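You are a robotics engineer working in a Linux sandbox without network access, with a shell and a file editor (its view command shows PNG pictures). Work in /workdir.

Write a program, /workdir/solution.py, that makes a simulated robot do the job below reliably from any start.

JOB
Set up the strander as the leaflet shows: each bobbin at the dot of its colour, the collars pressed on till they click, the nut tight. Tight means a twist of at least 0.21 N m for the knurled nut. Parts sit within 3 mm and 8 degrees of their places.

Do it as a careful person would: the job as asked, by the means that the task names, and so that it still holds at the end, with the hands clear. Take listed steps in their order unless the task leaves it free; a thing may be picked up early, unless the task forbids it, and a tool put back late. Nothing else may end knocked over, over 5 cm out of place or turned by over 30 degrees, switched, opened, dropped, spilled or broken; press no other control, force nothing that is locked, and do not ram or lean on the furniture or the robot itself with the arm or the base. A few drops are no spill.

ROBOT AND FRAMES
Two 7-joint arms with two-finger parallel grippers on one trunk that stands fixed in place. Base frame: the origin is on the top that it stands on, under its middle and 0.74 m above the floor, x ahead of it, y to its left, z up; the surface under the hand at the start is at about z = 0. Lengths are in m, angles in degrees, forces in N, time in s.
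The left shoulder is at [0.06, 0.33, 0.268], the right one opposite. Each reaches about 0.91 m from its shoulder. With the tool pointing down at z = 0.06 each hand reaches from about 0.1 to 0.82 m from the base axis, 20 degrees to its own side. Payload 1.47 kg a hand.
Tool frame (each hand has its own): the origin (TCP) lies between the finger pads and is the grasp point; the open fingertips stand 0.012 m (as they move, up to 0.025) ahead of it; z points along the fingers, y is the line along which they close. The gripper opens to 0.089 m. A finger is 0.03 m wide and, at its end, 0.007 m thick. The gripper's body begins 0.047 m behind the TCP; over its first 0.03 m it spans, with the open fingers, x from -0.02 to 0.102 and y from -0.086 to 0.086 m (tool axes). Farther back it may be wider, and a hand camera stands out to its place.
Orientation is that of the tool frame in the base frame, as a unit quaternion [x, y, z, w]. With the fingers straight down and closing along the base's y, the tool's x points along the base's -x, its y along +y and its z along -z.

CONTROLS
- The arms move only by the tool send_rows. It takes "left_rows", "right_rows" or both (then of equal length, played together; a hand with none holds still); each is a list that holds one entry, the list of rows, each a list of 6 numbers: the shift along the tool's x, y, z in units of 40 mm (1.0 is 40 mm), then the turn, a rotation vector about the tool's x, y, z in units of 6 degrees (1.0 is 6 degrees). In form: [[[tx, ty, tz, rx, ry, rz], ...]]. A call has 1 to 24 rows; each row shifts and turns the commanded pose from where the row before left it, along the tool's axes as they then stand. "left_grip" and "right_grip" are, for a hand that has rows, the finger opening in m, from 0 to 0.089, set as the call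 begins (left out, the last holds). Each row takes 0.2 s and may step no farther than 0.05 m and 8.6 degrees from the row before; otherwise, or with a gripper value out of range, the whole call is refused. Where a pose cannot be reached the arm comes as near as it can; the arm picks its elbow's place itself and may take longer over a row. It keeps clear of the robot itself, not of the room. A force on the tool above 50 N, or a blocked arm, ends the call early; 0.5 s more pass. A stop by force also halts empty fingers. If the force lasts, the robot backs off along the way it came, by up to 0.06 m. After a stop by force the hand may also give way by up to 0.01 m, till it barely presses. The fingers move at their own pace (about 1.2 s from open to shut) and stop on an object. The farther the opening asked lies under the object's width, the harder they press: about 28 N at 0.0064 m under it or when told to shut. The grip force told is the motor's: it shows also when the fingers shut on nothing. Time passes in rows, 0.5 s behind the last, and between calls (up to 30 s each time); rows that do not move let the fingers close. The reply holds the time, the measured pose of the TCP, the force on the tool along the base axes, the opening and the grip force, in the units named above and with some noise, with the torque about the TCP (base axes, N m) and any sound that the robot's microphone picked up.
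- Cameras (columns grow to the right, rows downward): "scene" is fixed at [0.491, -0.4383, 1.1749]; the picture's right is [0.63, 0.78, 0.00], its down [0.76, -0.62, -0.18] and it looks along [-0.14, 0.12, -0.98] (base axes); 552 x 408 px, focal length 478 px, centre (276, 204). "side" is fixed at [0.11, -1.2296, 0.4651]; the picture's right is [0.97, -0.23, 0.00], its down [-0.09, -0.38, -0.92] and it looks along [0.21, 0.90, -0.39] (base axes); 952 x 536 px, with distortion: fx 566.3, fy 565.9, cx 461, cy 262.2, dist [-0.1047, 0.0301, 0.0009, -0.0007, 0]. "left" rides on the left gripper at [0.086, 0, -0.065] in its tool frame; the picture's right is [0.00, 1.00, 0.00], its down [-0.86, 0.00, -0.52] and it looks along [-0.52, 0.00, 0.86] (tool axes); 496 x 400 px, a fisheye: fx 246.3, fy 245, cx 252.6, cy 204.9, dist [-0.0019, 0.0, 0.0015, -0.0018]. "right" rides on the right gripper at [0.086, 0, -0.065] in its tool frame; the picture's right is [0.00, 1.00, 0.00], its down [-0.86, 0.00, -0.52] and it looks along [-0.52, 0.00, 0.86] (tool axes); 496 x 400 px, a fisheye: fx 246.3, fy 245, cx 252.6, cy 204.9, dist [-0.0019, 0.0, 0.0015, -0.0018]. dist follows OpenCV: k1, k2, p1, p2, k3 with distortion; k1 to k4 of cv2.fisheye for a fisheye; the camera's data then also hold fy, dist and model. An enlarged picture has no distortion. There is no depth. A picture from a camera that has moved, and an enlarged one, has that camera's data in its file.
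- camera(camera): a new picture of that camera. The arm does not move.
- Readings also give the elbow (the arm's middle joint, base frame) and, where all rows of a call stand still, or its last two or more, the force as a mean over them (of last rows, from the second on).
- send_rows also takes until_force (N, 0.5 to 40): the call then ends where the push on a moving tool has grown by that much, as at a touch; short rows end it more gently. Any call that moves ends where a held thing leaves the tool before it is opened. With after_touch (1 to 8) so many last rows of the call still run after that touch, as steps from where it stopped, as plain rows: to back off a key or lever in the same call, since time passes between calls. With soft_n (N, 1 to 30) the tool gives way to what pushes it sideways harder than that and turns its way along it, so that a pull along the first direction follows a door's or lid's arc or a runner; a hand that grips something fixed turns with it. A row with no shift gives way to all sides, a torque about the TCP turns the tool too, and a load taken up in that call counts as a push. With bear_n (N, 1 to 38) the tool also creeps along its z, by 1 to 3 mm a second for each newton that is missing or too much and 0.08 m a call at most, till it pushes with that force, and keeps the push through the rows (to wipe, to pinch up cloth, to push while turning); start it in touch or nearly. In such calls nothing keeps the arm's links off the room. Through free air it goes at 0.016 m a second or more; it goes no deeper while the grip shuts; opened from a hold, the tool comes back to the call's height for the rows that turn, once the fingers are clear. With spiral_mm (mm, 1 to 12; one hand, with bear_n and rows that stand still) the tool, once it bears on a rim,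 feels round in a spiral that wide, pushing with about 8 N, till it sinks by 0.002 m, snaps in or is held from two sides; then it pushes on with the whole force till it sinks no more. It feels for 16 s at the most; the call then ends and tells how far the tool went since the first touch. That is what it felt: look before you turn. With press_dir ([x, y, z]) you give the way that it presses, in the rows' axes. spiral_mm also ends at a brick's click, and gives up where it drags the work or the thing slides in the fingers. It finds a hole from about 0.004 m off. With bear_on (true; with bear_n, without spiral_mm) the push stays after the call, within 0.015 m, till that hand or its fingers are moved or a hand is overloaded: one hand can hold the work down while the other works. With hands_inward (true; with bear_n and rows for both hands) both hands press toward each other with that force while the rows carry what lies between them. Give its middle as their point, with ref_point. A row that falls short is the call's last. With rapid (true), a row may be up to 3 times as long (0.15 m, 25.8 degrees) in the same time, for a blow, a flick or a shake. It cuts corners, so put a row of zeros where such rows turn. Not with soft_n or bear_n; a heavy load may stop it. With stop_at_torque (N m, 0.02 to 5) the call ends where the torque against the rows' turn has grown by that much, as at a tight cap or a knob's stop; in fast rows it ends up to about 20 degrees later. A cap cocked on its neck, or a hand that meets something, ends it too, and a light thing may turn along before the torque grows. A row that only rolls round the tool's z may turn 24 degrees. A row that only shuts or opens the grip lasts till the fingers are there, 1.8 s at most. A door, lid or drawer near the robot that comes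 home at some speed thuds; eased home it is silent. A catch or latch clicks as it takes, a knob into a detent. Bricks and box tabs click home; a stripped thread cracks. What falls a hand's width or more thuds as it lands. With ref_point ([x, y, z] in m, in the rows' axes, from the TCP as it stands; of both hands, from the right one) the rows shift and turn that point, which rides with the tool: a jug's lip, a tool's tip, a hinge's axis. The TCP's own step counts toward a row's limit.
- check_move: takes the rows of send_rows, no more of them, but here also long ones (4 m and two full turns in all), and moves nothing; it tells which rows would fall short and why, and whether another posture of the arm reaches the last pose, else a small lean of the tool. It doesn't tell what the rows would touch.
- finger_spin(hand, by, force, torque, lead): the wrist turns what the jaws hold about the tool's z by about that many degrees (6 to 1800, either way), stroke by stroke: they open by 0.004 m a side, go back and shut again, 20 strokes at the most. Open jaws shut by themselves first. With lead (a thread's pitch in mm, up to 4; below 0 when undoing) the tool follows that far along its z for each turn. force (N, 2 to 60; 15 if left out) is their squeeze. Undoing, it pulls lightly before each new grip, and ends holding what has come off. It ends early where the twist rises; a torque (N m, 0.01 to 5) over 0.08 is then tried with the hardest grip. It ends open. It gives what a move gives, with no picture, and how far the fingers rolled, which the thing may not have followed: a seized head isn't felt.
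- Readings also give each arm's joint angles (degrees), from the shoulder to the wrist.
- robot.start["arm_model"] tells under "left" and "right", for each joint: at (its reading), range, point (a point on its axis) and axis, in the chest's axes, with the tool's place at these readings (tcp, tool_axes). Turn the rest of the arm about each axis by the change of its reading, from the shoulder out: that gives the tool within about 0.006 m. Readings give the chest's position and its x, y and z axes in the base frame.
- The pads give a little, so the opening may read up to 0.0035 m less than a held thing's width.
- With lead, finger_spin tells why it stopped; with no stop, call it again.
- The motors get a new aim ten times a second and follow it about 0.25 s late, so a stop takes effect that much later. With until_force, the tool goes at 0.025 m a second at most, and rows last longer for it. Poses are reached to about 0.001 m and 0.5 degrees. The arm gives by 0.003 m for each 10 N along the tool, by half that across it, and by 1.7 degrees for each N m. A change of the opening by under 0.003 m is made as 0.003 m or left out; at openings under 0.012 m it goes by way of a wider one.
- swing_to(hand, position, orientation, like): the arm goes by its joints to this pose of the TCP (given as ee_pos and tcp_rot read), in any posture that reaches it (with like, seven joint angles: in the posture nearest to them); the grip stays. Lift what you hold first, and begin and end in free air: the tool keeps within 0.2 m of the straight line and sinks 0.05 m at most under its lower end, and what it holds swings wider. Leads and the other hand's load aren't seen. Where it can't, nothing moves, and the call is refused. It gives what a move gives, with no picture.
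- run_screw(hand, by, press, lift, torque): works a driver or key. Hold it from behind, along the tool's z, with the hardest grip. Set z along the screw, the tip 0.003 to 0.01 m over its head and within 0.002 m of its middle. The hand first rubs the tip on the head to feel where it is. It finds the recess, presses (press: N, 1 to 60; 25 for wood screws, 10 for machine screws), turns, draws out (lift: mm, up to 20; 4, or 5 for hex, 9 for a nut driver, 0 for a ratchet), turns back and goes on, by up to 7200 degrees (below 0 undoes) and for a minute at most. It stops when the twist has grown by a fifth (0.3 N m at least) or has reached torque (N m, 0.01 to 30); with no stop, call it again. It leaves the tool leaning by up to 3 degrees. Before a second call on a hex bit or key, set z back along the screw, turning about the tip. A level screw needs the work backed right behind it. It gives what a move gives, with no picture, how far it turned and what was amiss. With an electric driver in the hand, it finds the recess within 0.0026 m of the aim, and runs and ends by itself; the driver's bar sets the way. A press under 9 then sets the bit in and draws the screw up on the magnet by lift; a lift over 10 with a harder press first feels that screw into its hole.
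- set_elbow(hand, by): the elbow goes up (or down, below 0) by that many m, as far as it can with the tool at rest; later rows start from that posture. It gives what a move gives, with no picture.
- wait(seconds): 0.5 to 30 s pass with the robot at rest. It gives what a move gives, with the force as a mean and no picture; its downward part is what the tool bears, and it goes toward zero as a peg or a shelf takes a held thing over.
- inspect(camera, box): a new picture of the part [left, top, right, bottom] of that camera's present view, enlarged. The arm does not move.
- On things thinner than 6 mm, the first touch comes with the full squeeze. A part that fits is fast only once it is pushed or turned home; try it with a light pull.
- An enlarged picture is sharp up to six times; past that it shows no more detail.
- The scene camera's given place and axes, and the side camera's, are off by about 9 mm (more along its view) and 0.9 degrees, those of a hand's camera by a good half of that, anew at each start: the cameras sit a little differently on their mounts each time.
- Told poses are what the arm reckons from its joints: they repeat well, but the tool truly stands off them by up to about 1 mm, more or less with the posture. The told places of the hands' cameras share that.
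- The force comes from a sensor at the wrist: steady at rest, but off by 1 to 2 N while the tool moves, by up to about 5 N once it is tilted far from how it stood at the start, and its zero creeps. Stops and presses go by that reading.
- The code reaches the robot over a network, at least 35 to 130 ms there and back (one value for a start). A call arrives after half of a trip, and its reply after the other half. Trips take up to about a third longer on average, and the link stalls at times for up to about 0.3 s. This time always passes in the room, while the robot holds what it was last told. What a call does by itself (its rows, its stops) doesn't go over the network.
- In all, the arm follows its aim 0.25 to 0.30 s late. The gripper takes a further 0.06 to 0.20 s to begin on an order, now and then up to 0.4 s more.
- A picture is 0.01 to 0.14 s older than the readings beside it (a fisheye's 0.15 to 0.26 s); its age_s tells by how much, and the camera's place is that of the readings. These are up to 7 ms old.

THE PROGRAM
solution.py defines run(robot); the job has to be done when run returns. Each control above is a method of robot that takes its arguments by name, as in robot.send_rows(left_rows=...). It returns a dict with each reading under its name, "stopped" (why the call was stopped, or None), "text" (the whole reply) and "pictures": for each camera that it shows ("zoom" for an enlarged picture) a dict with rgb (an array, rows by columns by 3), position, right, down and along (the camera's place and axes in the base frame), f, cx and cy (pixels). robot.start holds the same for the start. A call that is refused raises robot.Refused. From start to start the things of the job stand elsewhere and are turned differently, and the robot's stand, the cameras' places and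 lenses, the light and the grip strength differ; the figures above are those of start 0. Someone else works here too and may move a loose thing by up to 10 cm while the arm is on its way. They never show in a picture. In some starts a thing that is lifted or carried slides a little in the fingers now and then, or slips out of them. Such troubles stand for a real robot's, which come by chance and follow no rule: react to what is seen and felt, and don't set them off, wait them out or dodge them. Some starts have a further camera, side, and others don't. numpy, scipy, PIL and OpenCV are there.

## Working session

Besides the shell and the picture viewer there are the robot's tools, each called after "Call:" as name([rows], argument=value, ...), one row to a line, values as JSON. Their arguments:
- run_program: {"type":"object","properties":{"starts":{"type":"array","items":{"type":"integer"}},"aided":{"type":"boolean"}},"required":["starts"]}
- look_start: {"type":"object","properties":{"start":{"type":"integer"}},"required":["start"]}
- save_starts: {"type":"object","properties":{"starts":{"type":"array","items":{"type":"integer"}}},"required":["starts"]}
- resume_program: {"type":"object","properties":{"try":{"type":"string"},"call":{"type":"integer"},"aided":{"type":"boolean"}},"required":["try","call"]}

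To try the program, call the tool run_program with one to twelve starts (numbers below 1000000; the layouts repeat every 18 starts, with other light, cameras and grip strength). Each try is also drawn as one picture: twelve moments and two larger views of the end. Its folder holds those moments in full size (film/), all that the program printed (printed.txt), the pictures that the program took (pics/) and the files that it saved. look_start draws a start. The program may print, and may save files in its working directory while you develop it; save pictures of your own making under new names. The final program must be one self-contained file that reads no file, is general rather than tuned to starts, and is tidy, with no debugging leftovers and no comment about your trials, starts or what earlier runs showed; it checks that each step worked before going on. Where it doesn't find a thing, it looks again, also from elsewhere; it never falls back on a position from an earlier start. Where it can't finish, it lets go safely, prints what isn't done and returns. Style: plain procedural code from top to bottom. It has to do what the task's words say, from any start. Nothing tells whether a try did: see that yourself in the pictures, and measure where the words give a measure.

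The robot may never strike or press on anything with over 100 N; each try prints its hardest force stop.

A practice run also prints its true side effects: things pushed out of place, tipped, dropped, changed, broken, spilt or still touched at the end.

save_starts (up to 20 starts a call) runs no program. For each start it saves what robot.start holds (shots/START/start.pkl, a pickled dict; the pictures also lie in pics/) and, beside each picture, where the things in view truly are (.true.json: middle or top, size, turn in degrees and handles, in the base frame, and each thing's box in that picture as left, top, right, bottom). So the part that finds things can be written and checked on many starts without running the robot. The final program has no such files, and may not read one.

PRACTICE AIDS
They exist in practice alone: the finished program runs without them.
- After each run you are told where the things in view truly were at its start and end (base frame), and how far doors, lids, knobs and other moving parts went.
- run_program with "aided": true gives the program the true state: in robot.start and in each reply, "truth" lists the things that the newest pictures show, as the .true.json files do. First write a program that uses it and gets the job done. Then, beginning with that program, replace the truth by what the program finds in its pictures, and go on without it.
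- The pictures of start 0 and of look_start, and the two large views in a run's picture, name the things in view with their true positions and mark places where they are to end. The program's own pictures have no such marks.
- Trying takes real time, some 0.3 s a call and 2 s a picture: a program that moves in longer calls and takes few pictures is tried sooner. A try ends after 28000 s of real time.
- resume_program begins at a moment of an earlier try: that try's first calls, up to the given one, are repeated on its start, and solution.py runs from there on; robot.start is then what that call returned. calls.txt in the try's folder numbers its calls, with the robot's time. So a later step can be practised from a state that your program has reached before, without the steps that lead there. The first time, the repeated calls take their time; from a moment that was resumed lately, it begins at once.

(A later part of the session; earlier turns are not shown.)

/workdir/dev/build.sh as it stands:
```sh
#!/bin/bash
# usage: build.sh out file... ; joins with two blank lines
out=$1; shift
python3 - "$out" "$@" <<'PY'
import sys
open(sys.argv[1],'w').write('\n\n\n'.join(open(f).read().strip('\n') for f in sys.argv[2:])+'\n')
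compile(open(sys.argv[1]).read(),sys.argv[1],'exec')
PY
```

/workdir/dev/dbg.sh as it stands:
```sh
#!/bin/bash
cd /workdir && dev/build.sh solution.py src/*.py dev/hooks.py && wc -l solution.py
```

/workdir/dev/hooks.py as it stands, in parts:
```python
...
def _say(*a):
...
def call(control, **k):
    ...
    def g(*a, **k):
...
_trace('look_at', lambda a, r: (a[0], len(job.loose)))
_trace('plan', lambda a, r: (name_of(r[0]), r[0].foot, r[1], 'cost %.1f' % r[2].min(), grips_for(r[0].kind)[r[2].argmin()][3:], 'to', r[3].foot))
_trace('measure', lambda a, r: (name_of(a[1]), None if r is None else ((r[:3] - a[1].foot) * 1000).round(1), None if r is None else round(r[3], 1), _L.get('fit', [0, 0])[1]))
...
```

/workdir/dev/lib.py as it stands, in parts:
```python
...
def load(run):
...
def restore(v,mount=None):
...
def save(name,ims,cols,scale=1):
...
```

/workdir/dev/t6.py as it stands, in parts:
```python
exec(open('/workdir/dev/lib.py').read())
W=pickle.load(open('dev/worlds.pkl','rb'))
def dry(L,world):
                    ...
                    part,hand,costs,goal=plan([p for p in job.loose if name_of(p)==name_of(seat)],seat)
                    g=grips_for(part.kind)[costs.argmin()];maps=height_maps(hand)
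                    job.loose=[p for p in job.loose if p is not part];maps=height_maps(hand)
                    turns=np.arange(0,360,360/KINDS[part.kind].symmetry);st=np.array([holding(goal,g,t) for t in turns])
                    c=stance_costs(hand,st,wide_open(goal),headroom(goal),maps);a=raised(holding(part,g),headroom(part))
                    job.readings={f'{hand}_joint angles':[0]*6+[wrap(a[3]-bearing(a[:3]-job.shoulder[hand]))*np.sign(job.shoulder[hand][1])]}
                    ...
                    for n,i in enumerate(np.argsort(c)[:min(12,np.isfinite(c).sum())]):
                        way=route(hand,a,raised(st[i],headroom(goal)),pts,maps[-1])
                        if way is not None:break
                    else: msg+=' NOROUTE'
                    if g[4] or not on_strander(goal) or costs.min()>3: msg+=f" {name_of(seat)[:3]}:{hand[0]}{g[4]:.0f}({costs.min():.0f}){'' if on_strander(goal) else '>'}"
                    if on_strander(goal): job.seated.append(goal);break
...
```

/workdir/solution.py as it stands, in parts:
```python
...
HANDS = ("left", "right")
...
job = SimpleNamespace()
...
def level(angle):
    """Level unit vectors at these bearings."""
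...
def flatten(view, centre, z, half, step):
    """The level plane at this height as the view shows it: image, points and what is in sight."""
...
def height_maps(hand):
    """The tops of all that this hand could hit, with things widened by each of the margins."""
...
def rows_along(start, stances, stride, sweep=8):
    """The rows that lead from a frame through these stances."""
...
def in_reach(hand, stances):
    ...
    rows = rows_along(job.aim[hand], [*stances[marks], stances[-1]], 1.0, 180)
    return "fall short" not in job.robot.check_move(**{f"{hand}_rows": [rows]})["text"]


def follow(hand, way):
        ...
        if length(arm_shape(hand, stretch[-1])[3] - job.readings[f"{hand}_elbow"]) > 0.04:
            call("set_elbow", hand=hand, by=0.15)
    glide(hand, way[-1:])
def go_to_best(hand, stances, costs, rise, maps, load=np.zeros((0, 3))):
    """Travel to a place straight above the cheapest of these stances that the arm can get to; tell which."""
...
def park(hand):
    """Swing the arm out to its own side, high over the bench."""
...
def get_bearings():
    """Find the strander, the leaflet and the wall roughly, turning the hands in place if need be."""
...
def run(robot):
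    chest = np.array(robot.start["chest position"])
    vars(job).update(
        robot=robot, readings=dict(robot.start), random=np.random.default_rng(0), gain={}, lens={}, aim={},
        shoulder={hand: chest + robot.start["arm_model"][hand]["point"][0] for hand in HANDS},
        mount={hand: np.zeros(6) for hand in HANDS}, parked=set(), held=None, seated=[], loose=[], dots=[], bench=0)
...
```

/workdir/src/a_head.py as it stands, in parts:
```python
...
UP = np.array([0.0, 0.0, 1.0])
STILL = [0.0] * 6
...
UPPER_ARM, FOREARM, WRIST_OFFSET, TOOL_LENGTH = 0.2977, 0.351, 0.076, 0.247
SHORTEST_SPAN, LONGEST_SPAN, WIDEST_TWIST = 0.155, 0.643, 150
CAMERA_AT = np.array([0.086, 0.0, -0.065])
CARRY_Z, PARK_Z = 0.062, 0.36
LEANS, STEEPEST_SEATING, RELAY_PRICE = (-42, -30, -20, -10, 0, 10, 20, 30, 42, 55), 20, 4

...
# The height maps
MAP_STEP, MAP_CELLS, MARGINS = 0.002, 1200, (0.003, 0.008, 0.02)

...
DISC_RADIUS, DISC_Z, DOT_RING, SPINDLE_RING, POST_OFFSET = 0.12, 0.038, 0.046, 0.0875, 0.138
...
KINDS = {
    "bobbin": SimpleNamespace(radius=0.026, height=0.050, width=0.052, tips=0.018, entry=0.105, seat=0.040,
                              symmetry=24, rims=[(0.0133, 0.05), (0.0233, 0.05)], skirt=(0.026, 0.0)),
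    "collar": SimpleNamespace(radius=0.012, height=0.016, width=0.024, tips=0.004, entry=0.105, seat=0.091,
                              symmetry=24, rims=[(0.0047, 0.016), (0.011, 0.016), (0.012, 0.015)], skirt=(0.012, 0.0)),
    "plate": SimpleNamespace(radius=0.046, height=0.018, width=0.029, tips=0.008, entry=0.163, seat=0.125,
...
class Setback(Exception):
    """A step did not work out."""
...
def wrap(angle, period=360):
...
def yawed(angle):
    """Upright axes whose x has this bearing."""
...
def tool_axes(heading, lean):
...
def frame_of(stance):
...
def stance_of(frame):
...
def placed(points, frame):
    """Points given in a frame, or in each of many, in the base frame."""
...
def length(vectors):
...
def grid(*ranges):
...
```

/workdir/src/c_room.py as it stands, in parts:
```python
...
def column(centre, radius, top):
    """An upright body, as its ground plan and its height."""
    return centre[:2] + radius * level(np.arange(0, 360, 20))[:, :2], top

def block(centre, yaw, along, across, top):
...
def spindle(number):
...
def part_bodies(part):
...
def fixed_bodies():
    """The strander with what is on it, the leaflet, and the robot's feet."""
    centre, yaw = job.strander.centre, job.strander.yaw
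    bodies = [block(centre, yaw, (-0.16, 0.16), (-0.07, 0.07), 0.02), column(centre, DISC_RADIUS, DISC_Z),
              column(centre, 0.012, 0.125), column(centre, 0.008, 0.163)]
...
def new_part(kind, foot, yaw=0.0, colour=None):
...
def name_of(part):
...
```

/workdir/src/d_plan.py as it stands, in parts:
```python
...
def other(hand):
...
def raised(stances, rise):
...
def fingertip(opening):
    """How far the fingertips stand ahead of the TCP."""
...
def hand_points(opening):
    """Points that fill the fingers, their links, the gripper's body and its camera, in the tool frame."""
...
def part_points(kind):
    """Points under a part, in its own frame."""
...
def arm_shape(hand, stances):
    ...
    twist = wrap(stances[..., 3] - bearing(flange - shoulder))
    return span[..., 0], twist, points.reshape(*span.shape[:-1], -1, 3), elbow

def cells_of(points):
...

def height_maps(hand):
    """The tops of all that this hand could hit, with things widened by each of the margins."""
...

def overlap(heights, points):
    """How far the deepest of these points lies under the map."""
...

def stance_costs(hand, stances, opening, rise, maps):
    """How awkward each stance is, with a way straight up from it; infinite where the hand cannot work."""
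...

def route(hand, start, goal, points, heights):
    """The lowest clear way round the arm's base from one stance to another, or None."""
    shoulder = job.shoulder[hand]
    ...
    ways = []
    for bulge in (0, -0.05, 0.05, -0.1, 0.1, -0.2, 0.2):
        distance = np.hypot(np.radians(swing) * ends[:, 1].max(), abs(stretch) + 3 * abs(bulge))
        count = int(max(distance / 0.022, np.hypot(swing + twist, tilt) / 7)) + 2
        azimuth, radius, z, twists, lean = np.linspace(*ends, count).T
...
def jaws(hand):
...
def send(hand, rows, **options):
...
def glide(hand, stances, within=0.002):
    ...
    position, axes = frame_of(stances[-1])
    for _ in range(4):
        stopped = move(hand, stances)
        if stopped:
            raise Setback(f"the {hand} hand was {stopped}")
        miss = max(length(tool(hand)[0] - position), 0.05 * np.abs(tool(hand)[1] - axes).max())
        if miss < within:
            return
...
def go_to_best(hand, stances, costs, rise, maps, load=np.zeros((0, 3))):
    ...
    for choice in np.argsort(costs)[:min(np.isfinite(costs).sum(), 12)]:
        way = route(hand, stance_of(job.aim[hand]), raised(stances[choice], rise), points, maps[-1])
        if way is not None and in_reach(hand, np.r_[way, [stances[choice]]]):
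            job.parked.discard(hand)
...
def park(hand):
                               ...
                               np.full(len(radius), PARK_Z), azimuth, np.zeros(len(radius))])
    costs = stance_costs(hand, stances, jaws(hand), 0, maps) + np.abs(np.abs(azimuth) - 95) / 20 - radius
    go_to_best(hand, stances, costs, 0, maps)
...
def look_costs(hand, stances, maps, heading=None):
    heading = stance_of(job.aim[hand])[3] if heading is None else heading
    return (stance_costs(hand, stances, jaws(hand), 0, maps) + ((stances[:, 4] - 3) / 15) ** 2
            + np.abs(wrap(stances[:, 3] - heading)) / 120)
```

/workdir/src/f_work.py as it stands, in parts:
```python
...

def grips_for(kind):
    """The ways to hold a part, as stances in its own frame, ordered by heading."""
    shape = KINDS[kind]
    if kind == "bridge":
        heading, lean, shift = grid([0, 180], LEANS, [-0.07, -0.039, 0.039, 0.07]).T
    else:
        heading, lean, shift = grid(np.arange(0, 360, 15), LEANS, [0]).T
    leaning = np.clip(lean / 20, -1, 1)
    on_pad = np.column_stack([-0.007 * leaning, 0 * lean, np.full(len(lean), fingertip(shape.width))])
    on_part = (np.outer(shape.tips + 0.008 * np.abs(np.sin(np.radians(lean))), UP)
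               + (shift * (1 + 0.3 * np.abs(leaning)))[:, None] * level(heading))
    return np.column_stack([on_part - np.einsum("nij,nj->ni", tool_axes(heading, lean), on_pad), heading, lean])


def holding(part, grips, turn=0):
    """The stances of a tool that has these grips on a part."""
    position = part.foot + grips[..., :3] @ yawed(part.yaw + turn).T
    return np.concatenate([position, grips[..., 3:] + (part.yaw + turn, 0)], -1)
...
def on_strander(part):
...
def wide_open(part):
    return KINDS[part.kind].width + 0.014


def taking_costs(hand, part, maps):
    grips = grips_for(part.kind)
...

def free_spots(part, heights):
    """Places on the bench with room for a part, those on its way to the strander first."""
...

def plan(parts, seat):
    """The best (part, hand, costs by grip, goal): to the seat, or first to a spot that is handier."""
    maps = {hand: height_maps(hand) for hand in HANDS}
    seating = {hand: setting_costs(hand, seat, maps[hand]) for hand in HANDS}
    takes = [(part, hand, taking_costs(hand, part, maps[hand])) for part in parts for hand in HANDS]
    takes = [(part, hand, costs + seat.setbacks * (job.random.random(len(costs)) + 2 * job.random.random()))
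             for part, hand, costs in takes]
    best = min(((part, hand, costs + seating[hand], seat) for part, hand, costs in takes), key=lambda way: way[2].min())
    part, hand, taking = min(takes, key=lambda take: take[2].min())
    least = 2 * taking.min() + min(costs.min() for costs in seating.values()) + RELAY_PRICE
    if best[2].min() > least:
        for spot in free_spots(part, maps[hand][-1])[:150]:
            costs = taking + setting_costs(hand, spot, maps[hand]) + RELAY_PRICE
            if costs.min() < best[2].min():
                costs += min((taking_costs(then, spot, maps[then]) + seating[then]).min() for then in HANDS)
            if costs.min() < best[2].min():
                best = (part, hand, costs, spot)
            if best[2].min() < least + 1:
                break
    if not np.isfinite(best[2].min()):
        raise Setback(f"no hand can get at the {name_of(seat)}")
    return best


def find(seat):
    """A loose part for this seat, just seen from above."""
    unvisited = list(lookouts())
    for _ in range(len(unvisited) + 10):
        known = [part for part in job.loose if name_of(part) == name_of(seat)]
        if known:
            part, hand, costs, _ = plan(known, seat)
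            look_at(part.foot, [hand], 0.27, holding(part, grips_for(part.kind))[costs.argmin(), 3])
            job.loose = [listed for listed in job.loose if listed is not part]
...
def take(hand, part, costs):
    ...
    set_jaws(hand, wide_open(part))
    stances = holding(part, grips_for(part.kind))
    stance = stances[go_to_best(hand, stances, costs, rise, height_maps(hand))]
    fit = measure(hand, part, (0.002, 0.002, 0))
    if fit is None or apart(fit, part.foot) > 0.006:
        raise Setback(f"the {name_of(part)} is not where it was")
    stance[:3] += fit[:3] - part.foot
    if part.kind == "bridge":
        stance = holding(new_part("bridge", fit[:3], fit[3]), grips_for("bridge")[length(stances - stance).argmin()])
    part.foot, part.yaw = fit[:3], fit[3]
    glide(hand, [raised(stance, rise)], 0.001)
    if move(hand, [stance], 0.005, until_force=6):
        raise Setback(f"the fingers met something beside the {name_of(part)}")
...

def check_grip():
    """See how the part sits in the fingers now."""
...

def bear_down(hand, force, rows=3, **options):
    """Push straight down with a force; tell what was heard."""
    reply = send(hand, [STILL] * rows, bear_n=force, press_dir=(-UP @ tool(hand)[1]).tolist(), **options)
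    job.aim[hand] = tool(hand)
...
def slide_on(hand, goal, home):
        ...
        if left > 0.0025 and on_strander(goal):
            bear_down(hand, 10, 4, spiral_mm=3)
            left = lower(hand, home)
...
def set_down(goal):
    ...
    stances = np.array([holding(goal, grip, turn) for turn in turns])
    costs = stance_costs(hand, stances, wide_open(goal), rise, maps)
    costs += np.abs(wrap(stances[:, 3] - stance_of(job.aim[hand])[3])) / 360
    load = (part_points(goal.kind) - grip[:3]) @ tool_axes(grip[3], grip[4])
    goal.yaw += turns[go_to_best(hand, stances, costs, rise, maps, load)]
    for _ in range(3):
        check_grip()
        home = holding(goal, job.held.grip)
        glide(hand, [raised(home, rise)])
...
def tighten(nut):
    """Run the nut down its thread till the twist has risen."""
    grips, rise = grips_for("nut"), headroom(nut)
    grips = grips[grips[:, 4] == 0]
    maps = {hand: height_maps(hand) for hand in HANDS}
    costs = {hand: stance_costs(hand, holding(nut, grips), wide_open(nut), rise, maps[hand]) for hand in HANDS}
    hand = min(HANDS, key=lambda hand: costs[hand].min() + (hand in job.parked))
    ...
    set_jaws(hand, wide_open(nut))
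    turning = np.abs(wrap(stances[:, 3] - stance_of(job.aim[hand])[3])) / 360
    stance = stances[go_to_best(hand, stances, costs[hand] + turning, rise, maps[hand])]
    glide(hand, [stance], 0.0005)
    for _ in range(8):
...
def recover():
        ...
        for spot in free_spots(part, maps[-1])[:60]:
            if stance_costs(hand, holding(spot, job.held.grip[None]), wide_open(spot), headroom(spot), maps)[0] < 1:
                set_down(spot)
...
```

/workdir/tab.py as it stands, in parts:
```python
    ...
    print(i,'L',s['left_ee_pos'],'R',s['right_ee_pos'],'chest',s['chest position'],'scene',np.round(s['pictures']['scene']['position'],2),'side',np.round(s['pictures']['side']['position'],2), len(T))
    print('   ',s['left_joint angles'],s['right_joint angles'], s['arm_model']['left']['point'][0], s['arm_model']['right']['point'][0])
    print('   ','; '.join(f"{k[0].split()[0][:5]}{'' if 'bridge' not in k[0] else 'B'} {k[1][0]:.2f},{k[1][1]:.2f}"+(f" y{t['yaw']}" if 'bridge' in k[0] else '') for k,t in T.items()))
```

View /workdir/pics/m.png

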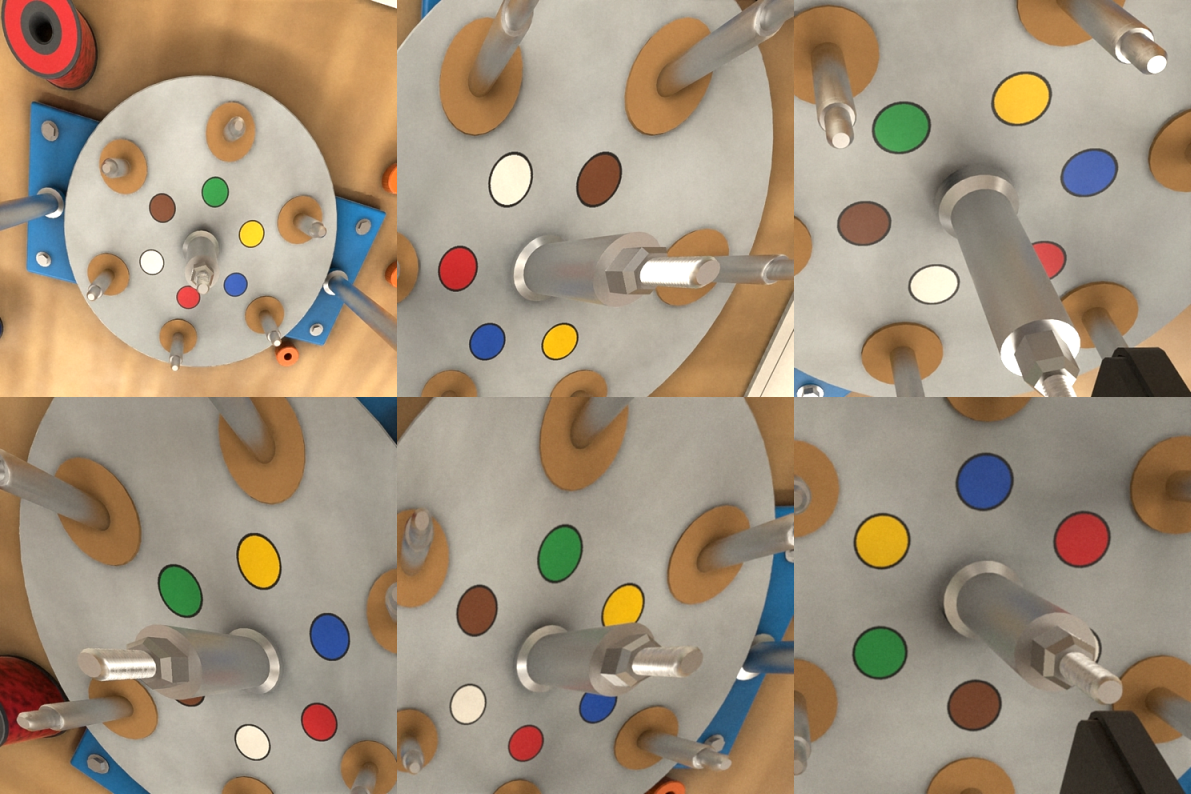

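```bash
cd /workdir && cat > dev/t8.py <<'EOF'
exec(open('/workdir/dev/lib.py').read())
V=load('011');ims=[];M=V[-1]['mount'];c=np.array([0.3254,-0.2505,0])
for i,ctr,z in ((1,(0,.13),.013),(17,(0,-.13),.013),(21,(0,-.13),.013),(20,(0,.13),.013)):
    view=restore(V[i],M);im,p,_=flatten(view,c[:2]+ctr,z,.1,.0004);im=im.copy()
    d=p-c
    for m in ((abs(abs(d[...,0])-.07)<.0002),(abs(abs(d[...,1])-.16)<.0002)):
        im[m&((np.arange(501)[:,None]+np.arange(501))%8<3)]=(255,0,255)
    ims.append(im)
save('m.png',ims,4,0.75)
EOF
python3 dev/t8.py
cat > dev/z_reach.py <<'EOF'
def run(robot):
    chest = np.array(robot.start["chest position"])
    vars(job).update(
        robot=robot, readings=dict(robot.start), random=np.random.default_rng(0), gain={}, lens={}, aim={},
        shoulder={hand: chest + robot.start["arm_model"][hand]["point"][0] for hand in HANDS},
        mount={hand: np.zeros(6) for hand in HANDS}, parked=set(), held=None, seated=[], loose=[], dots=[], bench=0)
    get_bearings()
    park('left'); park('right')
    h='right'; S=job.shoulder[h]; az=-90
    st=lambda r,z,tw,lean=0: np.r_[(S+r*level(az))[:2],z,az+tw,lean]
    for tw in (0,90,150,-90):
        go_to_best(h,st(.26,.12,tw)[None],np.zeros(1),0,height_maps(h)); call('set_elbow',hand=h,by=.15)
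        for drop in (0,-.03,-.06):
            if drop: call('set_elbow',hand=h,by=-.03)
            out=[]
            for r in (.22,.2,.19,.18,.17,.16,.15,.14,.13):
                t=robot.check_move(right_rows=[rows_along(job.aim[h],[st(r,.09,tw),st(r,.028,tw)],0.03,180)])['text']
                if 'fall short' in t: out.append(f'{r}:'+t[t.index('(')+1:][:170].replace('\n',' ')); break
                out.append(f'{r}')
            _say('RES',tw,drop,np.round(job.readings['right_joint angles']),out[-2:])
EOF
dev/build.sh solution.py src/*.py dev/z_reach.py dev/hooks.py
```

```text
(no output)
```

View /workdir/pics/m.png

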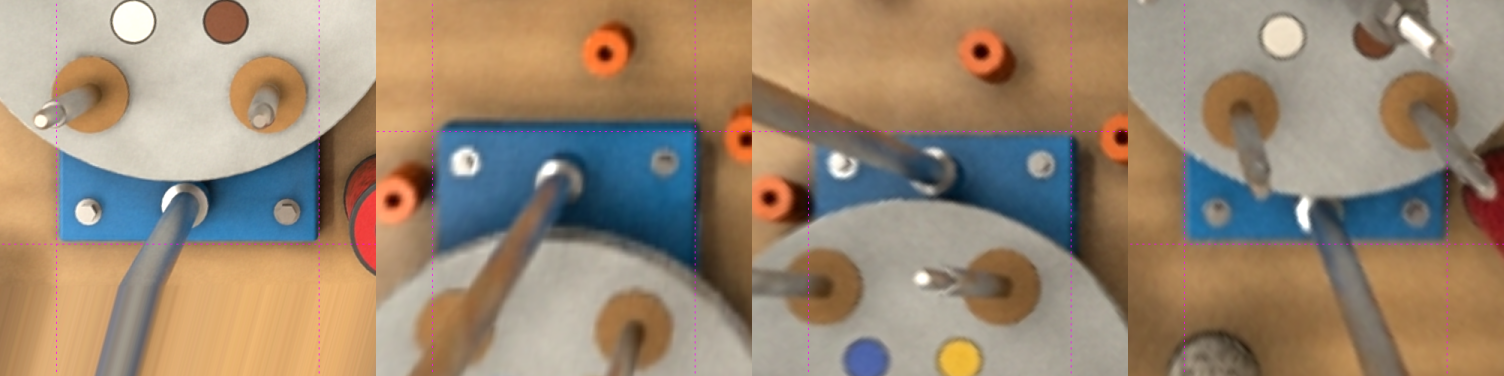

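Call:
run_program(starts=[3])

```text
start 3: the program ran to its end; ended at 75 s after 98 calls; force stops 0; side effects: none; picture: runs/012_start3/film.png
truly, at the start (base frame, m): red core bobbin middle [0.455, 0.448, 0.025], turned 73.0 degrees; blue core bobbin middle [0.197, 0.456, 0.025], turned -78.0 degrees; yellow core bobbin middle [0.338, 0.57, 0.025], turned -178.0 degrees; green core bobbin middle [0.499, 0.533, 0.025], turned 51.0 degrees; brown core bobbin middle [0.19, 0.594, 0.025], turned -135.0 degrees; white core bobbin middle [0.34, 0.48, 0.025], turned -144.0 degrees; lay plate middle [0.463, 0.056, 0.009], turned 163.0 degrees; die bridge middle [0.106, -0.138, 0.008], turned 22.0 degrees; closing die middle [0.355, -0.102, 0.011], turned -95.0 degrees; locking collar middle [0.224, 0.158, 0.008], turned -118.0 degrees; locking collar middle [0.171, -0.025, 0.008], turned 164.0 degrees; locking collar middle [0.262, 0.034, 0.008], turned -146.0 degrees; locking collar middle [0.329, 0.053, 0.008], turned 140.0 degrees; locking collar middle [0.299, -0.059, 0.008], turned 174.0 degrees; locking collar middle [0.522, -0.035, 0.008], turned 102.0 degrees; knurled nut middle [0.552, -0.123, 0.011], turned -7.0 degrees
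truly, at the end (base frame, m): red core bobbin middle [0.455, 0.448, 0.025], turned 73.0 degrees; blue core bobbin middle [0.197, 0.456, 0.025], turned -78.0 degrees; yellow core bobbin middle [0.338, 0.57, 0.025], turned -178.0 degrees; green core bobbin middle [0.499, 0.533, 0.025], turned 51.0 degrees; brown core bobbin middle [0.19, 0.594, 0.025], turned -135.0 degrees; white core bobbin middle [0.34, 0.48, 0.025], turned -144.0 degrees; lay plate middle [0.463, 0.056, 0.009], turned 163.0 degrees; die bridge middle [0.106, -0.138, 0.008], turned 22.0 degrees; closing die middle [0.355, -0.102, 0.011], turned -95.0 degrees; locking collar middle [0.224, 0.158, 0.008], turned -118.0 degrees; locking collar middle [0.171, -0.025, 0.008], turned 164.0 degrees; locking collar middle [0.262, 0.034, 0.008], turned -146.0 degrees; locking collar middle [0.329, 0.053, 0.008], turned 140.0 degrees; locking collar middle [0.299, -0.059, 0.008], turned 174.0 degrees; locking collar middle [0.522, -0.035, 0.008], turned 102.0 degrees; knurled nut middle [0.552, -0.123, 0.011], turned -7.0 degrees
real 44 s, robot 75 s
```

```bash
cd /workdir && grep -E "RES|set_e" runs/012_start3/trace.txt | sed 's/   */ /g' | cut -c1-330 | head -30
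```

```text
 24.2 set_e r {'by': 0.15} [ 0.0587 -0.7485 0.3595 -89.838 0.0809] F [0.1, -0.2, 0.2] w 0.0887 J [-40, -16, -42, 107, -11, 85, 10] ['right hand out of reach, approached as far as the arm can: row 1']
 30.0 set_e r {'by': 0.15} [ 0.0603 -0.5901 0.1499 269.5951 0.0807] F [0.1, -0.1, 0.0] w 0.0887 J [-80, -39, -10, 163, -8, 55, 7] ['right hand out of reach, approached as far as the arm can: row 1']
 31.9 set_e r {'by': 0.15} [ 0.0603 -0.5903 0.1197 269.5953 -0.0801] F [0.3, 0.0, 0.3] w 0.0887 J [-80, -34, -11, 166, -9, 48, 7] ['right hand out of reach, approached as far as the arm can: row 1']
 31.9 RES 0 0 [-80. -34. -11. 166. -9. 48. 7.] ['0.18', '0.17:row 7: joint 4 at its end (1 is at the shoulder); short by 0.011 m and 0.0 degrees; another posture of the arm reaches the last pose)']
 33.9 set_e r {'by': -0.03} [ 0.0595 -0.5901 0.1202 269.5951 -0.0807] F [0.0, -0.5, 0.2] w 0.0887 J [-53, -42, -40, 165, -32, 55, 25] 
 33.9 RES 0 -0.03 [-53. -42. -40. 165. -32. 55. 25.] ['0.18', '0.17:row 7: joint 4 at its end (1 is at the shoulder); short by 0.011 m and 0.0 degrees; another posture of the arm reaches the last pose)']
 35.9 set_e r {'by': -0.03} [ 0.0597 -0.5902 0.1202 269.5951 -0.0807] F [-0.2, -0.1, 0.1] w 0.0887 J [-43, -49, -50, 164, -42, 60, 33] 
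 35.9 RES 0 -0.06 [-43. -49. -50. 164. -42. 60. 33.] ['0.18', '0.17:row 7: joint 4 at its end (1 is at the shoulder); short by 0.011 m and 0.0 degrees; another posture of the arm reaches the last pose)']
 42.0 set_e r {'by': 0.15} [ 0.0602 -0.5897 0.1197 -0.4584 -0.2292] F [0.1, 0.2, -0.1] w 0.0887 J [-75, -36, -17, 166, -13, 49, -79] ['right hand out of reach, approached as far as the arm can: row 1']
 43.9 set_e r {'by': 0.15} [ 0.0602 -0.5899 0.12 -0.4584 -0.2292] F [0.0, -0.1, -0.1] w 0.0887 J [-75, -36, -17, 166, -13, 49, -79] ['right hand out of reach, approached as far as the arm can: row 1']
 43.9 RES 90 0 [-75. -36. -17. 166. -13. 49. -79.] ['0.18', '0.17:row 7: joint 4 at its end (1 is at the shoulder); short by 0.011 m and 0.0 degrees; another posture of the arm reaches the last pose)']
 45.9 set_e r {'by': -0.03} [ 0.0599 -0.5905 0.1198 -0.4582 -0.1141] F [0.3, -0.1, 0.2] w 0.0887 J [-51, -44, -42, 165, -34, 56, -63] 
 45.9 RES 90 -0.03 [-51. -44. -42. 165. -34. 56. -63.] ['0.18', '0.17:row 7: joint 4 at its end (1 is at the shoulder); short by 0.011 m and 0.0 degrees; another posture of the arm reaches the last pose)']
 47.6 set_e r {'by': -0.03} [ 0.0602 -0.5902 0.1195 -0.4584 -0.1146] F [0.2, 0.1, 0.3] w 0.0887 J [-41, -51, -52, 163, -44, 62, -55] 
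 47.6 RES 90 -0.06 [-41. -51. -52. 163. -44. 62. -55.] ['0.18', '0.17:row 7: joint 4 at its end (1 is at the shoulder); short by 0.011 m and 0.0 degrees; another posture of the arm reaches the last pose)']
 52.9 set_e r {'by': 0.15} [ 0.0598 -0.5901 0.1198 59.7456 0. ] F [0.4, 0.2, 0.1] w 0.0887 J [-80, -35, -11, 166, -9, 48, -143] ['right hand out of reach, approached as far as the arm can: row 1']
 54.8 set_e r {'by': 0.15} [ 0.0599 -0.5902 0.1199 59.7456 0. ] F [0.1, 0.0, 0.1] w 0.0887 J [-80, -35, -11, 166, -9, 48, -143] ['right hand out of reach, approached as far as the arm can: row 1']
 54.8 RES 150 0 [ -80. -35. -11. 166. -9. 48. -143.] ['0.18', '0.17:row 7: joint 2, 4 at its end (1 is at the shoulder); short by 0.011 m and 0.0 degrees; another posture of the arm reaches the last pose)']
 56.9 set_e r {'by': -0.03} [ 0.0598 -0.5902 0.1198 59.7456 0. ] F [0.1, 0.2, 0.1] w 0.0887 J [-53, -42, -40, 165, -32, 55, -125] 
 56.9 RES 150 -0.03 [ -53. -42. -40. 165. -32. 55. -125.] ['0.18', '0.17:row 7: joint 2, 4 at its end (1 is at the shoulder); short by 0.011 m and 0.0 degrees; another posture of the arm reaches the last pose)']
 58.7 set_e r {'by': -0.03} [ 0.06 -0.5903 0.1199 59.7456 0. ] F [0.3, -0.3, -0.1] w 0.0887 J [-43, -49, -50, 164, -42, 60, -117] 
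 58.7 RES 150 -0.06 [ -43. -49. -50. 164. -42. 60. -117.] ['0.18', '0.17:row 7: joint 2, 4 at its end (1 is at the shoulder); short by 0.011 m and 0.0 degrees; another posture of the arm reaches the last pose)']
 64.9 set_e r {'by': 0.15} [ 0.06 -0.5901 0.1201 -56.7179 -0.2561] F [0.4, 0.1, 0.0] w 0.0887 J [-72, -36, -20, 166, -15, 49, -22] ['right hand out of reach, approached as far as the arm can: row 1']
 71.1 set_e r {'by': 0.15} [ 0.06 -0.5899 0.1202 179.5412 0.2301] F [0.0, 0.2, 0.0] w 0.0887 J [-96, -34, 6, 166, 5, 48, 87] ['right hand out of reach, approached as far as the arm can: row 1']
 71.1 RES -90 0 [-96. -34. 6. 166. 5. 48. 87.] ['0.18', '0.17:row 7: joint 4 at its end (1 is at the shoulder); short by 0.011 m and 0.0 degrees; another posture of the arm reaches the last pose)']
 73.2 set_e r {'by': -0.03} [ 0.0604 -0.5902 0.12 179.5412 0.2301] F [0.2, 0.0, -0.2] w 0.0887 J [-126, -42, 40, 165, 31, 54, 66] 
 73.2 RES -90 -0.03 [-126. -42. 40. 165. 31. 54. 66.] ['0.18', '0.17:row 7: joint 4 at its end (1 is at the shoulder); short by 0.011 m and 0.0 degrees; another posture of the arm reaches the last pose)']
 75.0 set_e r {'by': -0.03} [ 0.0601 -0.5902 0.1201 179.5412 0.2301] F [0.1, -0.1, 0.0] w 0.0887 J [-136, -48, 49, 164, 40, 60, 59] 
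 75.0 RES -90 -0.06 [-136. -48. 49. 164. 40. 60. 59.] ['0.2', "0.19:row 6: the arm would meet the robot's body; short by 0.019 m and 0.0 degrees; another posture of the arm reaches the last pose)"]
```

```bash
cd /workdir && python3 - <<'EOF'
import pickle,numpy as np
W=pickle.load(open('dev/worlds.pkl','rb'))
for L,w in W.items():
    c=w['strander'].centre
    w['strander'].centre=np.array([0.325,round(c[1]/.05)*.05,0]) if L!=15 else np.array([.55,-.025,0])
pickle.dump(W,open('dev/worlds.pkl','wb'))

p='/workdir/src/a_head.py';s=open(p).read()
s=s.replace('0.155, 0.643, 150','0.11, 0.643, 155').replace('0.002, 1200, (0.003, 0.008, 0.02)','0.002, 1200, (0.002, 0.006, 0.02)')
open(p,'w').write(s)

p='/workdir/src/c_room.py';s=open(p).read()
s=s.replace('block(centre, yaw, (-0.16, 0.16), (-0.07, 0.07), 0.02), column(centre, DISC_RADIUS, DISC_Z),','block(centre, yaw, (-0.159, 0.159), (-0.069, 0.069), 0.02), column(centre, DISC_RADIUS, DISC_Z),')
s=s.replace('level(np.arange(0, 360, 20))[:, :2], top','level(np.arange(0, 360, 10))[:, :2], top')
open(p,'w').write(s)

p='/workdir/src/d_plan.py';s=open(p).read()
a=s.index('def height_maps');b=s.index('def overlap')
s=s[:a]+'''def height_maps(hand, without=None):
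    """The tops of all that this hand could hit, with things widened by each of the margins."""
    bodies = fixed_bodies() + [job.wall, column(job.shoulder[other(hand)], 0.06, 2.0)]
    bodies += [body for part in job.loose if part is not without for body in part_bodies(part)]
    maps = []
    for margin in MARGINS:
        heights = np.zeros((MAP_CELLS, MAP_CELLS), np.float32)
        for plan, top in sorted(bodies, key=lambda body: body[1]):
            cv2.fillConvexPoly(heights, cells_of(plan), float(top))
            cv2.polylines(heights, [cells_of(plan)], True, float(top), round(2 * margin / MAP_STEP))
        maps.append(heights)
    return maps


'''+s[b:]
a=s.index('def stance_costs');b=s.index('def route')
s=s[:a]+'''def stance_costs(hand, stances, prices, opening, rise, maps):
    """These prices plus how awkward each stance is, with a way straight up from it; infinite where it won't do."""
    costs = prices + np.zeros(len(stances))
    for height in (0, rise):
        hopeful = np.flatnonzero(np.isfinite(costs))
        span, twist, arm, _ = arm_shape(hand, raised(stances[hopeful], height))
        room = np.minimum((span - SHORTEST_SPAN) / 0.05, (LONGEST_SPAN - span) / 0.03)
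        costs[hopeful] += 0.3 * (twist / WIDEST_TWIST) ** 4 + 1.5 * np.clip(1 - room, 0, 1) ** 2
        costs[hopeful[(room < 0) | (np.abs(twist) > WIDEST_TWIST) | (overlap(maps[-1], arm) > 0)]] = np.inf
    tight = np.flatnonzero(np.isfinite(costs))
    points = placed(hand_points(opening), frame_of(stances[tight]))
    for heights, price in zip(maps[::-1], (0.7, 3.0, np.inf)):
        touching = overlap(heights, points) > -0.001
        tight, points = tight[touching], points[touching]
        costs[tight] += price
    return costs


'''+s[b:]
s=s.replace('points.reshape(*span.shape[:-1], -1, 3), elbow','points.reshape(*span.shape[:-1], 45, 3), elbow')
s=s.replace('''stance_costs(hand, stances, jaws(hand), 0, maps) + np.abs(np.abs(azimuth) - 95) / 20 - radius''','''stance_costs(hand, stances, np.abs(np.abs(azimuth) - 95) / 20 - radius, jaws(hand), 0, maps)''')
s=s.replace('''    return (stance_costs(hand, stances, jaws(hand), 0, maps) + ((stances[:, 4] - 3) / 15) ** 2
            + np.abs(wrap(stances[:, 3] - heading)) / 120)''','''    prices = ((stances[:, 4] - 3) / 15) ** 2 + np.abs(wrap(stances[:, 3] - heading)) / 120
    return stance_costs(hand, stances, prices, jaws(hand), 0, maps)''')
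open(p,'w').write(s)

p='/workdir/src/f_work.py';s=open(p).read()
a=s.index('def grips_for');b=s.index('def holding')
s=s[:a]+'''def grips_for(kind):
    """The ways to hold a part, as stances in its own frame and ordered by heading, and their prices."""
    shape = KINDS[kind]
    if kind == "bridge":
        heading, lean, on_pad, shift = grid([0, 180], LEANS, [0], [-0.07, -0.039, 0.039, 0.07]).T
        shift *= 1 + np.minimum(np.abs(lean), 20) / 100
    else:
        heading, lean, on_pad, shift = grid(np.arange(0, 360, 15), LEANS, [-0.011, -0.006, 0, 0.006, 0.011], [0]).T
    height = shape.tips + (0.015 + on_pad * np.sign(lean)) * np.abs(np.sin(np.radians(lean)))
    anchor = np.column_stack([on_pad, 0 * lean, np.full(len(lean), fingertip(shape.width))])
    position = shift[:, None] * level(heading) + np.outer(height, UP)
    position -= np.einsum("nij,nj->ni", tool_axes(heading, lean), anchor)
    prices = (lean / 15) ** 2 + (on_pad / 0.007) ** 4 + 20 * np.abs(shift) + (150 * (height - shape.tips)) ** 2
    return np.column_stack([position, heading, lean]), np.where(height < shape.height - 0.005, prices, np.inf)


'''+s[b:]
s=s.replace('width + 0.014','width + 0.01')
a=s.index('def taking_costs');b=s.index('def free_spots')
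s=s[:a]+'''def grip_costs(hand, part, prices, maps):
    stances = holding(part, grips_for(part.kind)[0])
    return stance_costs(hand, stances, prices, wide_open(part), headroom(part), maps)


def however_turned(costs, kind):
    """For each grip, the least cost of the grips that are the same on a part that is turned."""
    symmetry = KINDS[kind].symmetry
    return np.tile(costs.reshape(symmetry, -1).min(0), symmetry)


'''+s[b:]
a=s.index('def plan(');b=s.index('def find(')
s=s[:a]+'''def plan(parts, seat):
    """The best (part, hand, costs by grip, goal): to the seat, or first to a spot that is handier."""
    kind, (grips, prices) = seat.kind, grips_for(seat.kind)
    upright = np.where((np.abs(grips[:, 4]) <= STEEPEST_SEATING) & (prices < 5), prices, np.inf)
    maps = {hand: height_maps(hand) for hand in HANDS}
    seating = {hand: however_turned(grip_costs(hand, seat, upright, maps[hand]), kind) for hand in HANDS}
    takes = []
    for part, hand in itertools.product(parts, HANDS):
        variety = seat.setbacks * (job.random.random(len(prices)) + 2 * job.random.random())
        takes.append((part, hand, grip_costs(hand, part, prices + variety, height_maps(hand, part))))
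    best = min(((part, hand, costs + seating[hand], seat) for part, hand, costs in takes), key=lambda way: way[2].min())
    part, hand, taking = min(takes, key=lambda take: take[2].min())
    least = taking.min() + min(costs.min() for costs in seating.values()) + RELAY_PRICE
    if best[2].min() > least:
        handy = however_turned(np.where(taking < taking.min() + 3, RELAY_PRICE, np.inf), kind)
        for spot in free_spots(part, maps[hand][-1])[:200]:
            costs = taking + however_turned(grip_costs(hand, spot, handy, maps[hand]), kind)
            if costs.min() < best[2].min():
                costs += min(grip_costs(then, spot, seating[then], maps[then]).min() for then in HANDS)
            if costs.min() < best[2].min():
                best = (part, hand, costs, spot)
            if best[2].min() < least + 1:
                break
    if not np.isfinite(best[2].min()):
        raise Setback(f"no hand can get at the {name_of(seat)}")
    return best


'''+s[b:]
s=s.replace('holding(part, grips_for(part.kind))[costs.argmin(), 3]','holding(part, grips_for(part.kind)[0])[costs.argmin(), 3]')
s=s.replace('''    stances = holding(part, grips_for(part.kind))
    stance = stances[go_to_best(hand, stances, costs, rise, height_maps(hand))]
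''','''    grips, _ = grips_for(part.kind)
    grip = grips[go_to_best(hand, holding(part, grips), costs, rise, height_maps(hand, part))]
''')
s=s.replace('''    stance[:3] += fit[:3] - part.foot
    if part.kind == "bridge":
        stance = holding(new_part("bridge", fit[:3], fit[3]), grips_for("bridge")[length(stances - stance).argmin()])
    part.foot, part.yaw = fit[:3], fit[3]
    glide(hand, [raised(stance, rise)], 0.001)
''','''    turn = part.yaw - fit[3] if part.kind == "plate" else 0
    part.foot, part.yaw = fit[:3], fit[3]
    stance = holding(part, grip, turn)
    glide(hand, [raised(stance, rise)], 0.001)
    if not in_reach(hand, np.linspace(raised(stance, rise), stance, 4)):
        raise Setback(f"the {hand} hand does not reach down to the {name_of(part)}")
''')
s=s.replace('''    costs = stance_costs(hand, stances, wide_open(goal), rise, maps)
    costs += np.abs(wrap(stances[:, 3] - stance_of(job.aim[hand])[3])) / 360
''','''    turning = np.abs(wrap(stances[:, 3] - stance_of(job.aim[hand])[3])) / 360
    costs = stance_costs(hand, stances, turning, wide_open(goal), rise, maps)
''')
s=s.replace('''    grips, rise = grips_for("nut"), headroom(nut)
    grips = grips[grips[:, 4] == 0]
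''','''    (grips, prices), rise = grips_for("nut"), headroom(nut)
    grips = grips[prices == 0]
''').replace('holding(nut, grips), wide_open(nut)','holding(nut, grips), 0, wide_open(nut)').replace('holding(spot, job.held.grip[None]), wide_open(spot)','holding(spot, job.held.grip[None]), 0, wide_open(spot)')
open(p,'w').write(s)

p='dev/t6.py';s=open(p).read()
s=s.replace('grips_for(part.kind)[costs','grips_for(part.kind)[0][costs').replace('stance_costs(hand,st,','stance_costs(hand,st,0,').replace("if g[4] or not on_strander(goal) or costs.min()>3","if abs(g[4])>10 or not on_strander(goal) or costs.min()>5").replace("msg+=' NOROUTE'","msg+=f' NOROUTE[{name_of(seat)[:3]} {hand}]';print(a,st[c.argmin()]) if len(sys.argv)>1 else 0")
open(p,'w').write(s)
p='dev/hooks.py';s=open(p).read()
s=s.replace('grips_for(r[0].kind)[r[2]','grips_for(r[0].kind)[0][r[2]')
open(p,'w').write(s)
EOF
python3 dev/t6.py
```

```text
0  FAIL[collar] FAIL[collar] NOROUTE[nut right] 6s
1  col:r-10(7) 4s
2  5s
3  6s
4  col:l-10(16)> 7s
5  bro:l-20(5) NOROUTE[die left] 7s
6  NOROUTE[bri left] 8s
7  7s
8  NOROUTE[blu right] 6s
9  NOROUTE[blu right] 6s
10  6s
11  5s
12  FAIL[collar] FAIL[collar] 6s
13  4s
14  NOROUTE[bri right] 5s
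15  yel:r42(17)> bro:l20(9)> whi:r20(5) 6s
16  5s
17  NOROUTE[bro right] col:r-42(18)> 6s
```

```bash
cd /workdir && cat > dev/t9.py <<'EOF'
exec(open('/workdir/dev/lib.py').read())
W=pickle.load(open('dev/worlds.pkl','rb'))
import matplotlib
EOF
cat > dev/t9.py <<'EOF'
exec(open('/workdir/dev/lib.py').read())
W=pickle.load(open('dev/worlds.pkl','rb'))
grips,prices=grips_for('collar');ims=[]
# press stances: closed fingertips' lowest edge on the collar's top
hd,ln,sh=grid(np.arange(0,360,15),[-30,-20,-10,0,10,20,30],[-.008,0,.008]).T
anchor=np.column_stack([np.where(ln==0,sh,-.015*np.sign(ln)),0*ln,np.full(len(ln),fingertip(0.0))])
press=np.column_stack([.016*UP-np.einsum('nij,nj->ni',tool_axes(hd,ln),anchor),hd,ln])
for L in (0,3,10):
  for mode in ('after','before','drag'):
    vars(job).update(copy.deepcopy(W[L]));job.loose=[];c=job.strander.centre
    job.seated=[new_part('bobbin',spindle(k)+.04*UP) for k in range(6)] if mode!='before' else []
    maps={h:height_maps(h) for h in HANDS};im=np.full((34,22,3),255,np.uint8)
    for i,u in enumerate(np.arange(-.2,.14,.01)):
        for j,v in enumerate(np.arange(-.21,0.01,.01)):
            d=np.array([u,v,0]);p=new_part('collar',c+d)
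            gap=min(length(d)-.12,length(np.maximum(np.abs(d[:2])-(.069,.159),0)))-.012
            if gap<0.002: im[i,j]=128;continue
            if gap>0.03 and u>-.15: continue
            if mode=='drag': cost=min(stance_costs(h,holding(p,press),(ln/15)**2,0.0,.05,maps[h]).min() for h in HANDS)
            else: cost=min(grip_costs(h,p,prices,maps[h]).min() for h in HANDS)
            im[i,j]=(0,200,0) if cost<6 else (255,200,0) if cost<14 else (255,100,0) if cost<99 else (0,0,0)
    ims.append(cv2.resize(im[::-1,::-1],None,fx=7,fy=7,interpolation=0))
save('m.png',ims,9)
EOF
time python3 dev/t9.py; python3 dev/t6.py 0 5 6 8
```

```text
[  0.61    -0.556    0.0968 339.       0.    ] [  0.325   -0.25     0.1823 375.       0.    ]
0  FAIL[collar] FAIL[collar] NOROUTE[nut right] 6s
[  0.171   -0.3006   0.1031 -22.     -10.    ] [  0.3281   0.0469   0.2301 315.     -10.    ]
5  bro:l-20(5) NOROUTE[die left] 7s
[ 0.2564 -0.2132  0.0929 10.      0.    ] [  0.325    0.211    0.2129 270.       0.    ]
6  NOROUTE[bri left] 7s
[  0.1268   0.2371   0.1076 346.     -10.    ] [  0.3707   0.0276   0.0826 420.     -10.    ]
8  NOROUTE[blu right] 8s
real	2m44.584s
user	2m37.712s
sys	0m6.975s
```

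View /workdir/pics/m.png

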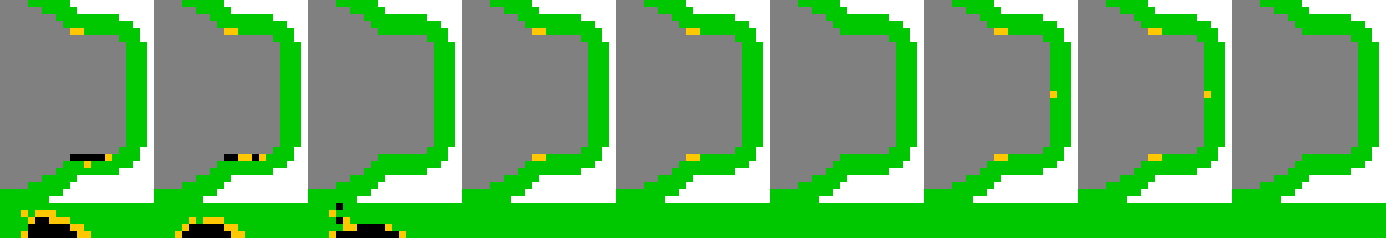

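```bash
cd /workdir && python3 - <<'EOF'
p='/workdir/src/d_plan.py';s=open(p).read()
s=s.replace('''def route(hand, start, goal, points, heights):
    """The lowest clear way round the arm's base from one stance to another, or None."""''','''def route(hand, start, goal, points, maps):
    """The lowest clear way round the arm's base between two stances, in finer steps if it is narrow; or None."""''')
s=s.replace('''    for bulge in (0, -0.05, 0.05, -0.1, 0.1, -0.2, 0.2):
''','''    for (heights, pace), bulge in itertools.product(zip(maps[::-1], (1, 0.4, 0.3)), BULGES):
        if ways and bulge == 0:
            break
''')
s=s.replace('np.hypot(swing + twist, tilt) / 7)) + 2','np.hypot(swing + twist, tilt) / 7) / pace) + 2')
s=s.replace('points, maps[-1])\n        if way is not None','points, maps)\n        if way is not None')
open(p,'w').write(s)
p='/workdir/src/a_head.py';s=open(p).read()
s=s.replace('CARRY_Z, PARK_Z = 0.062, 0.36\n','CARRY_Z, PARK_Z, BULGES = 0.062, 0.36, (0, -0.05, 0.05, -0.1, 0.1, -0.2, 0.2)\n')
open(p,'w').write(s)

p='/workdir/src/f_work.py';s=open(p).read()
s=s.replace('''    if not np.isfinite(best[2].min()):
        raise Setback(f"no hand can get at the {name_of(seat)}")
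    return best
''','''    return best
''')
s=s.replace('''            look_at(part.foot, [hand], 0.27, holding(part, grips_for(part.kind)[0])[costs.argmin(), 3])
''','''            hands = [hand] if np.isfinite(costs.min()) else HANDS
            look_at(part.foot, hands, 0.27, holding(part, grips_for(part.kind)[0])[costs.argmin(), 3])
''')
s=s.replace('''def check_grip():''','''def slide_out(part):
    """Draw a part out of a nook with the shut fingertips on its top."""
    shape, (grips, prices) = KINDS[part.kind], grips_for(part.kind)
    heading, lean = grid(np.arange(0, 360, 15), [-30, -20, -10, 0, 10, 20, 30]).T
    edge = np.column_stack([-0.015 * np.sign(lean), 0 * lean, np.full(len(lean), fingertip(0.0))])
    touch = np.column_stack([shape.height * UP - np.einsum("nij,nj->ni", tool_axes(heading, lean), edge), heading, lean])
    maps, ways = {hand: height_maps(hand, part) for hand in HANDS}, []
    for direction, distance in grid(np.arange(0, 360, 30), [0.025, 0.05, 0.08]):
        feet = np.linspace(part.foot, part.foot + distance * level(direction), 7)
        if overlap(maps["left"][0], placed(part_points(part.kind), (feet[1:], yawed(part.yaw)))).max() > 0:
            continue
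        end = new_part(part.kind, feet[-1], part.yaw, part.colour)
        then = min(grip_costs(hand, end, np.where(prices < 3, prices, np.inf), maps[hand]).min() for hand in HANDS)
        stances = touch + np.r_[part.foot - 0.5 * shape.radius * level(direction), 0, 0]
        for hand in HANDS:
            costs = then + 20 * distance + (lean / 15) ** 2 + seat_variety(len(lean), part.setbacks)
            for foot in feet[::2]:
                costs = stance_costs(hand, stances + np.r_[foot - part.foot, 0, 0], costs, 0.0, 0.05, maps[hand])
            ways.append((hand, stances, costs, end))
    hand, stances, costs, end = min(ways, key=lambda way: way[2].min(), default=[None] * 4)
    if not ways or not np.isfinite(costs.min()):
        raise Setback(f"no hand can get at the {name_of(part)}")
    park(other(hand))
    set_jaws(hand, 0.0)
    stance = stances[go_to_best(hand, stances, costs, 0.05, maps[hand])]
    glide(hand, [raised(stance, 0.006)], 0.001)
    if abs(lower(hand, stance)) > 0.004:
        raise Setback(f"the {name_of(part)} is not under the fingertips")
    position, axes = job.aim[hand]
    rows = rows_along(job.aim[hand], [stance_of((position + end.foot - part.foot, axes))], 0.004)
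    bear_down(hand, 6, rows)
    part.foot = end.foot
    lift(hand, stance[2] + 0.05)


def check_grip():''').replace(" + seat_variety(len(lean), part.setbacks)","")
s=s.replace('''def bear_down(hand, force, rows=3, **options):
    """Push straight down with a force; tell what was heard."""
    reply = send(hand, [STILL] * rows, bear_n''','''def bear_down(hand, force, rows=(STILL,) * 3, **options):
    """Push straight down with a force through these rows; tell what was felt and heard."""
    reply = send(hand, list(rows), bear_n''').replace('bear_down(hand, 10, 4, spiral_mm=3)','bear_down(hand, 10, spiral_mm=3)')
s=s.replace('''    for _ in range(3):
        part, hand, costs, goal = plan([find(seat)], seat)
''','''    for _ in range(4):
        part, hand, costs, goal = plan([find(seat)], seat)
        if not np.isfinite(costs.min()):
            slide_out(part)
            continue
''')
s=s.replace("    if best[2].min() > least:\n","    if best[2].min() > least:\n")
open(p,'w').write(s)
p='dev/t6.py';s=open(p).read()
s=s.replace('pts,maps[-1])','pts,maps)').replace("                    g=grips_for","                    if not np.isfinite(costs.min()): raise Setback()\n                    g=grips_for")
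open(p,'w').write(s)
EOF
python3 dev/t6.py 0 5 6 8 9 14 17; dev/dbg.sh
```

```text
0  FAIL[collar] FAIL[collar] 7s
5  bro:l-20(5) 6s
6  6s
8  6s
9  6s
14  5s
17  col:r-42(18)> 5s
1389 solution.py
```

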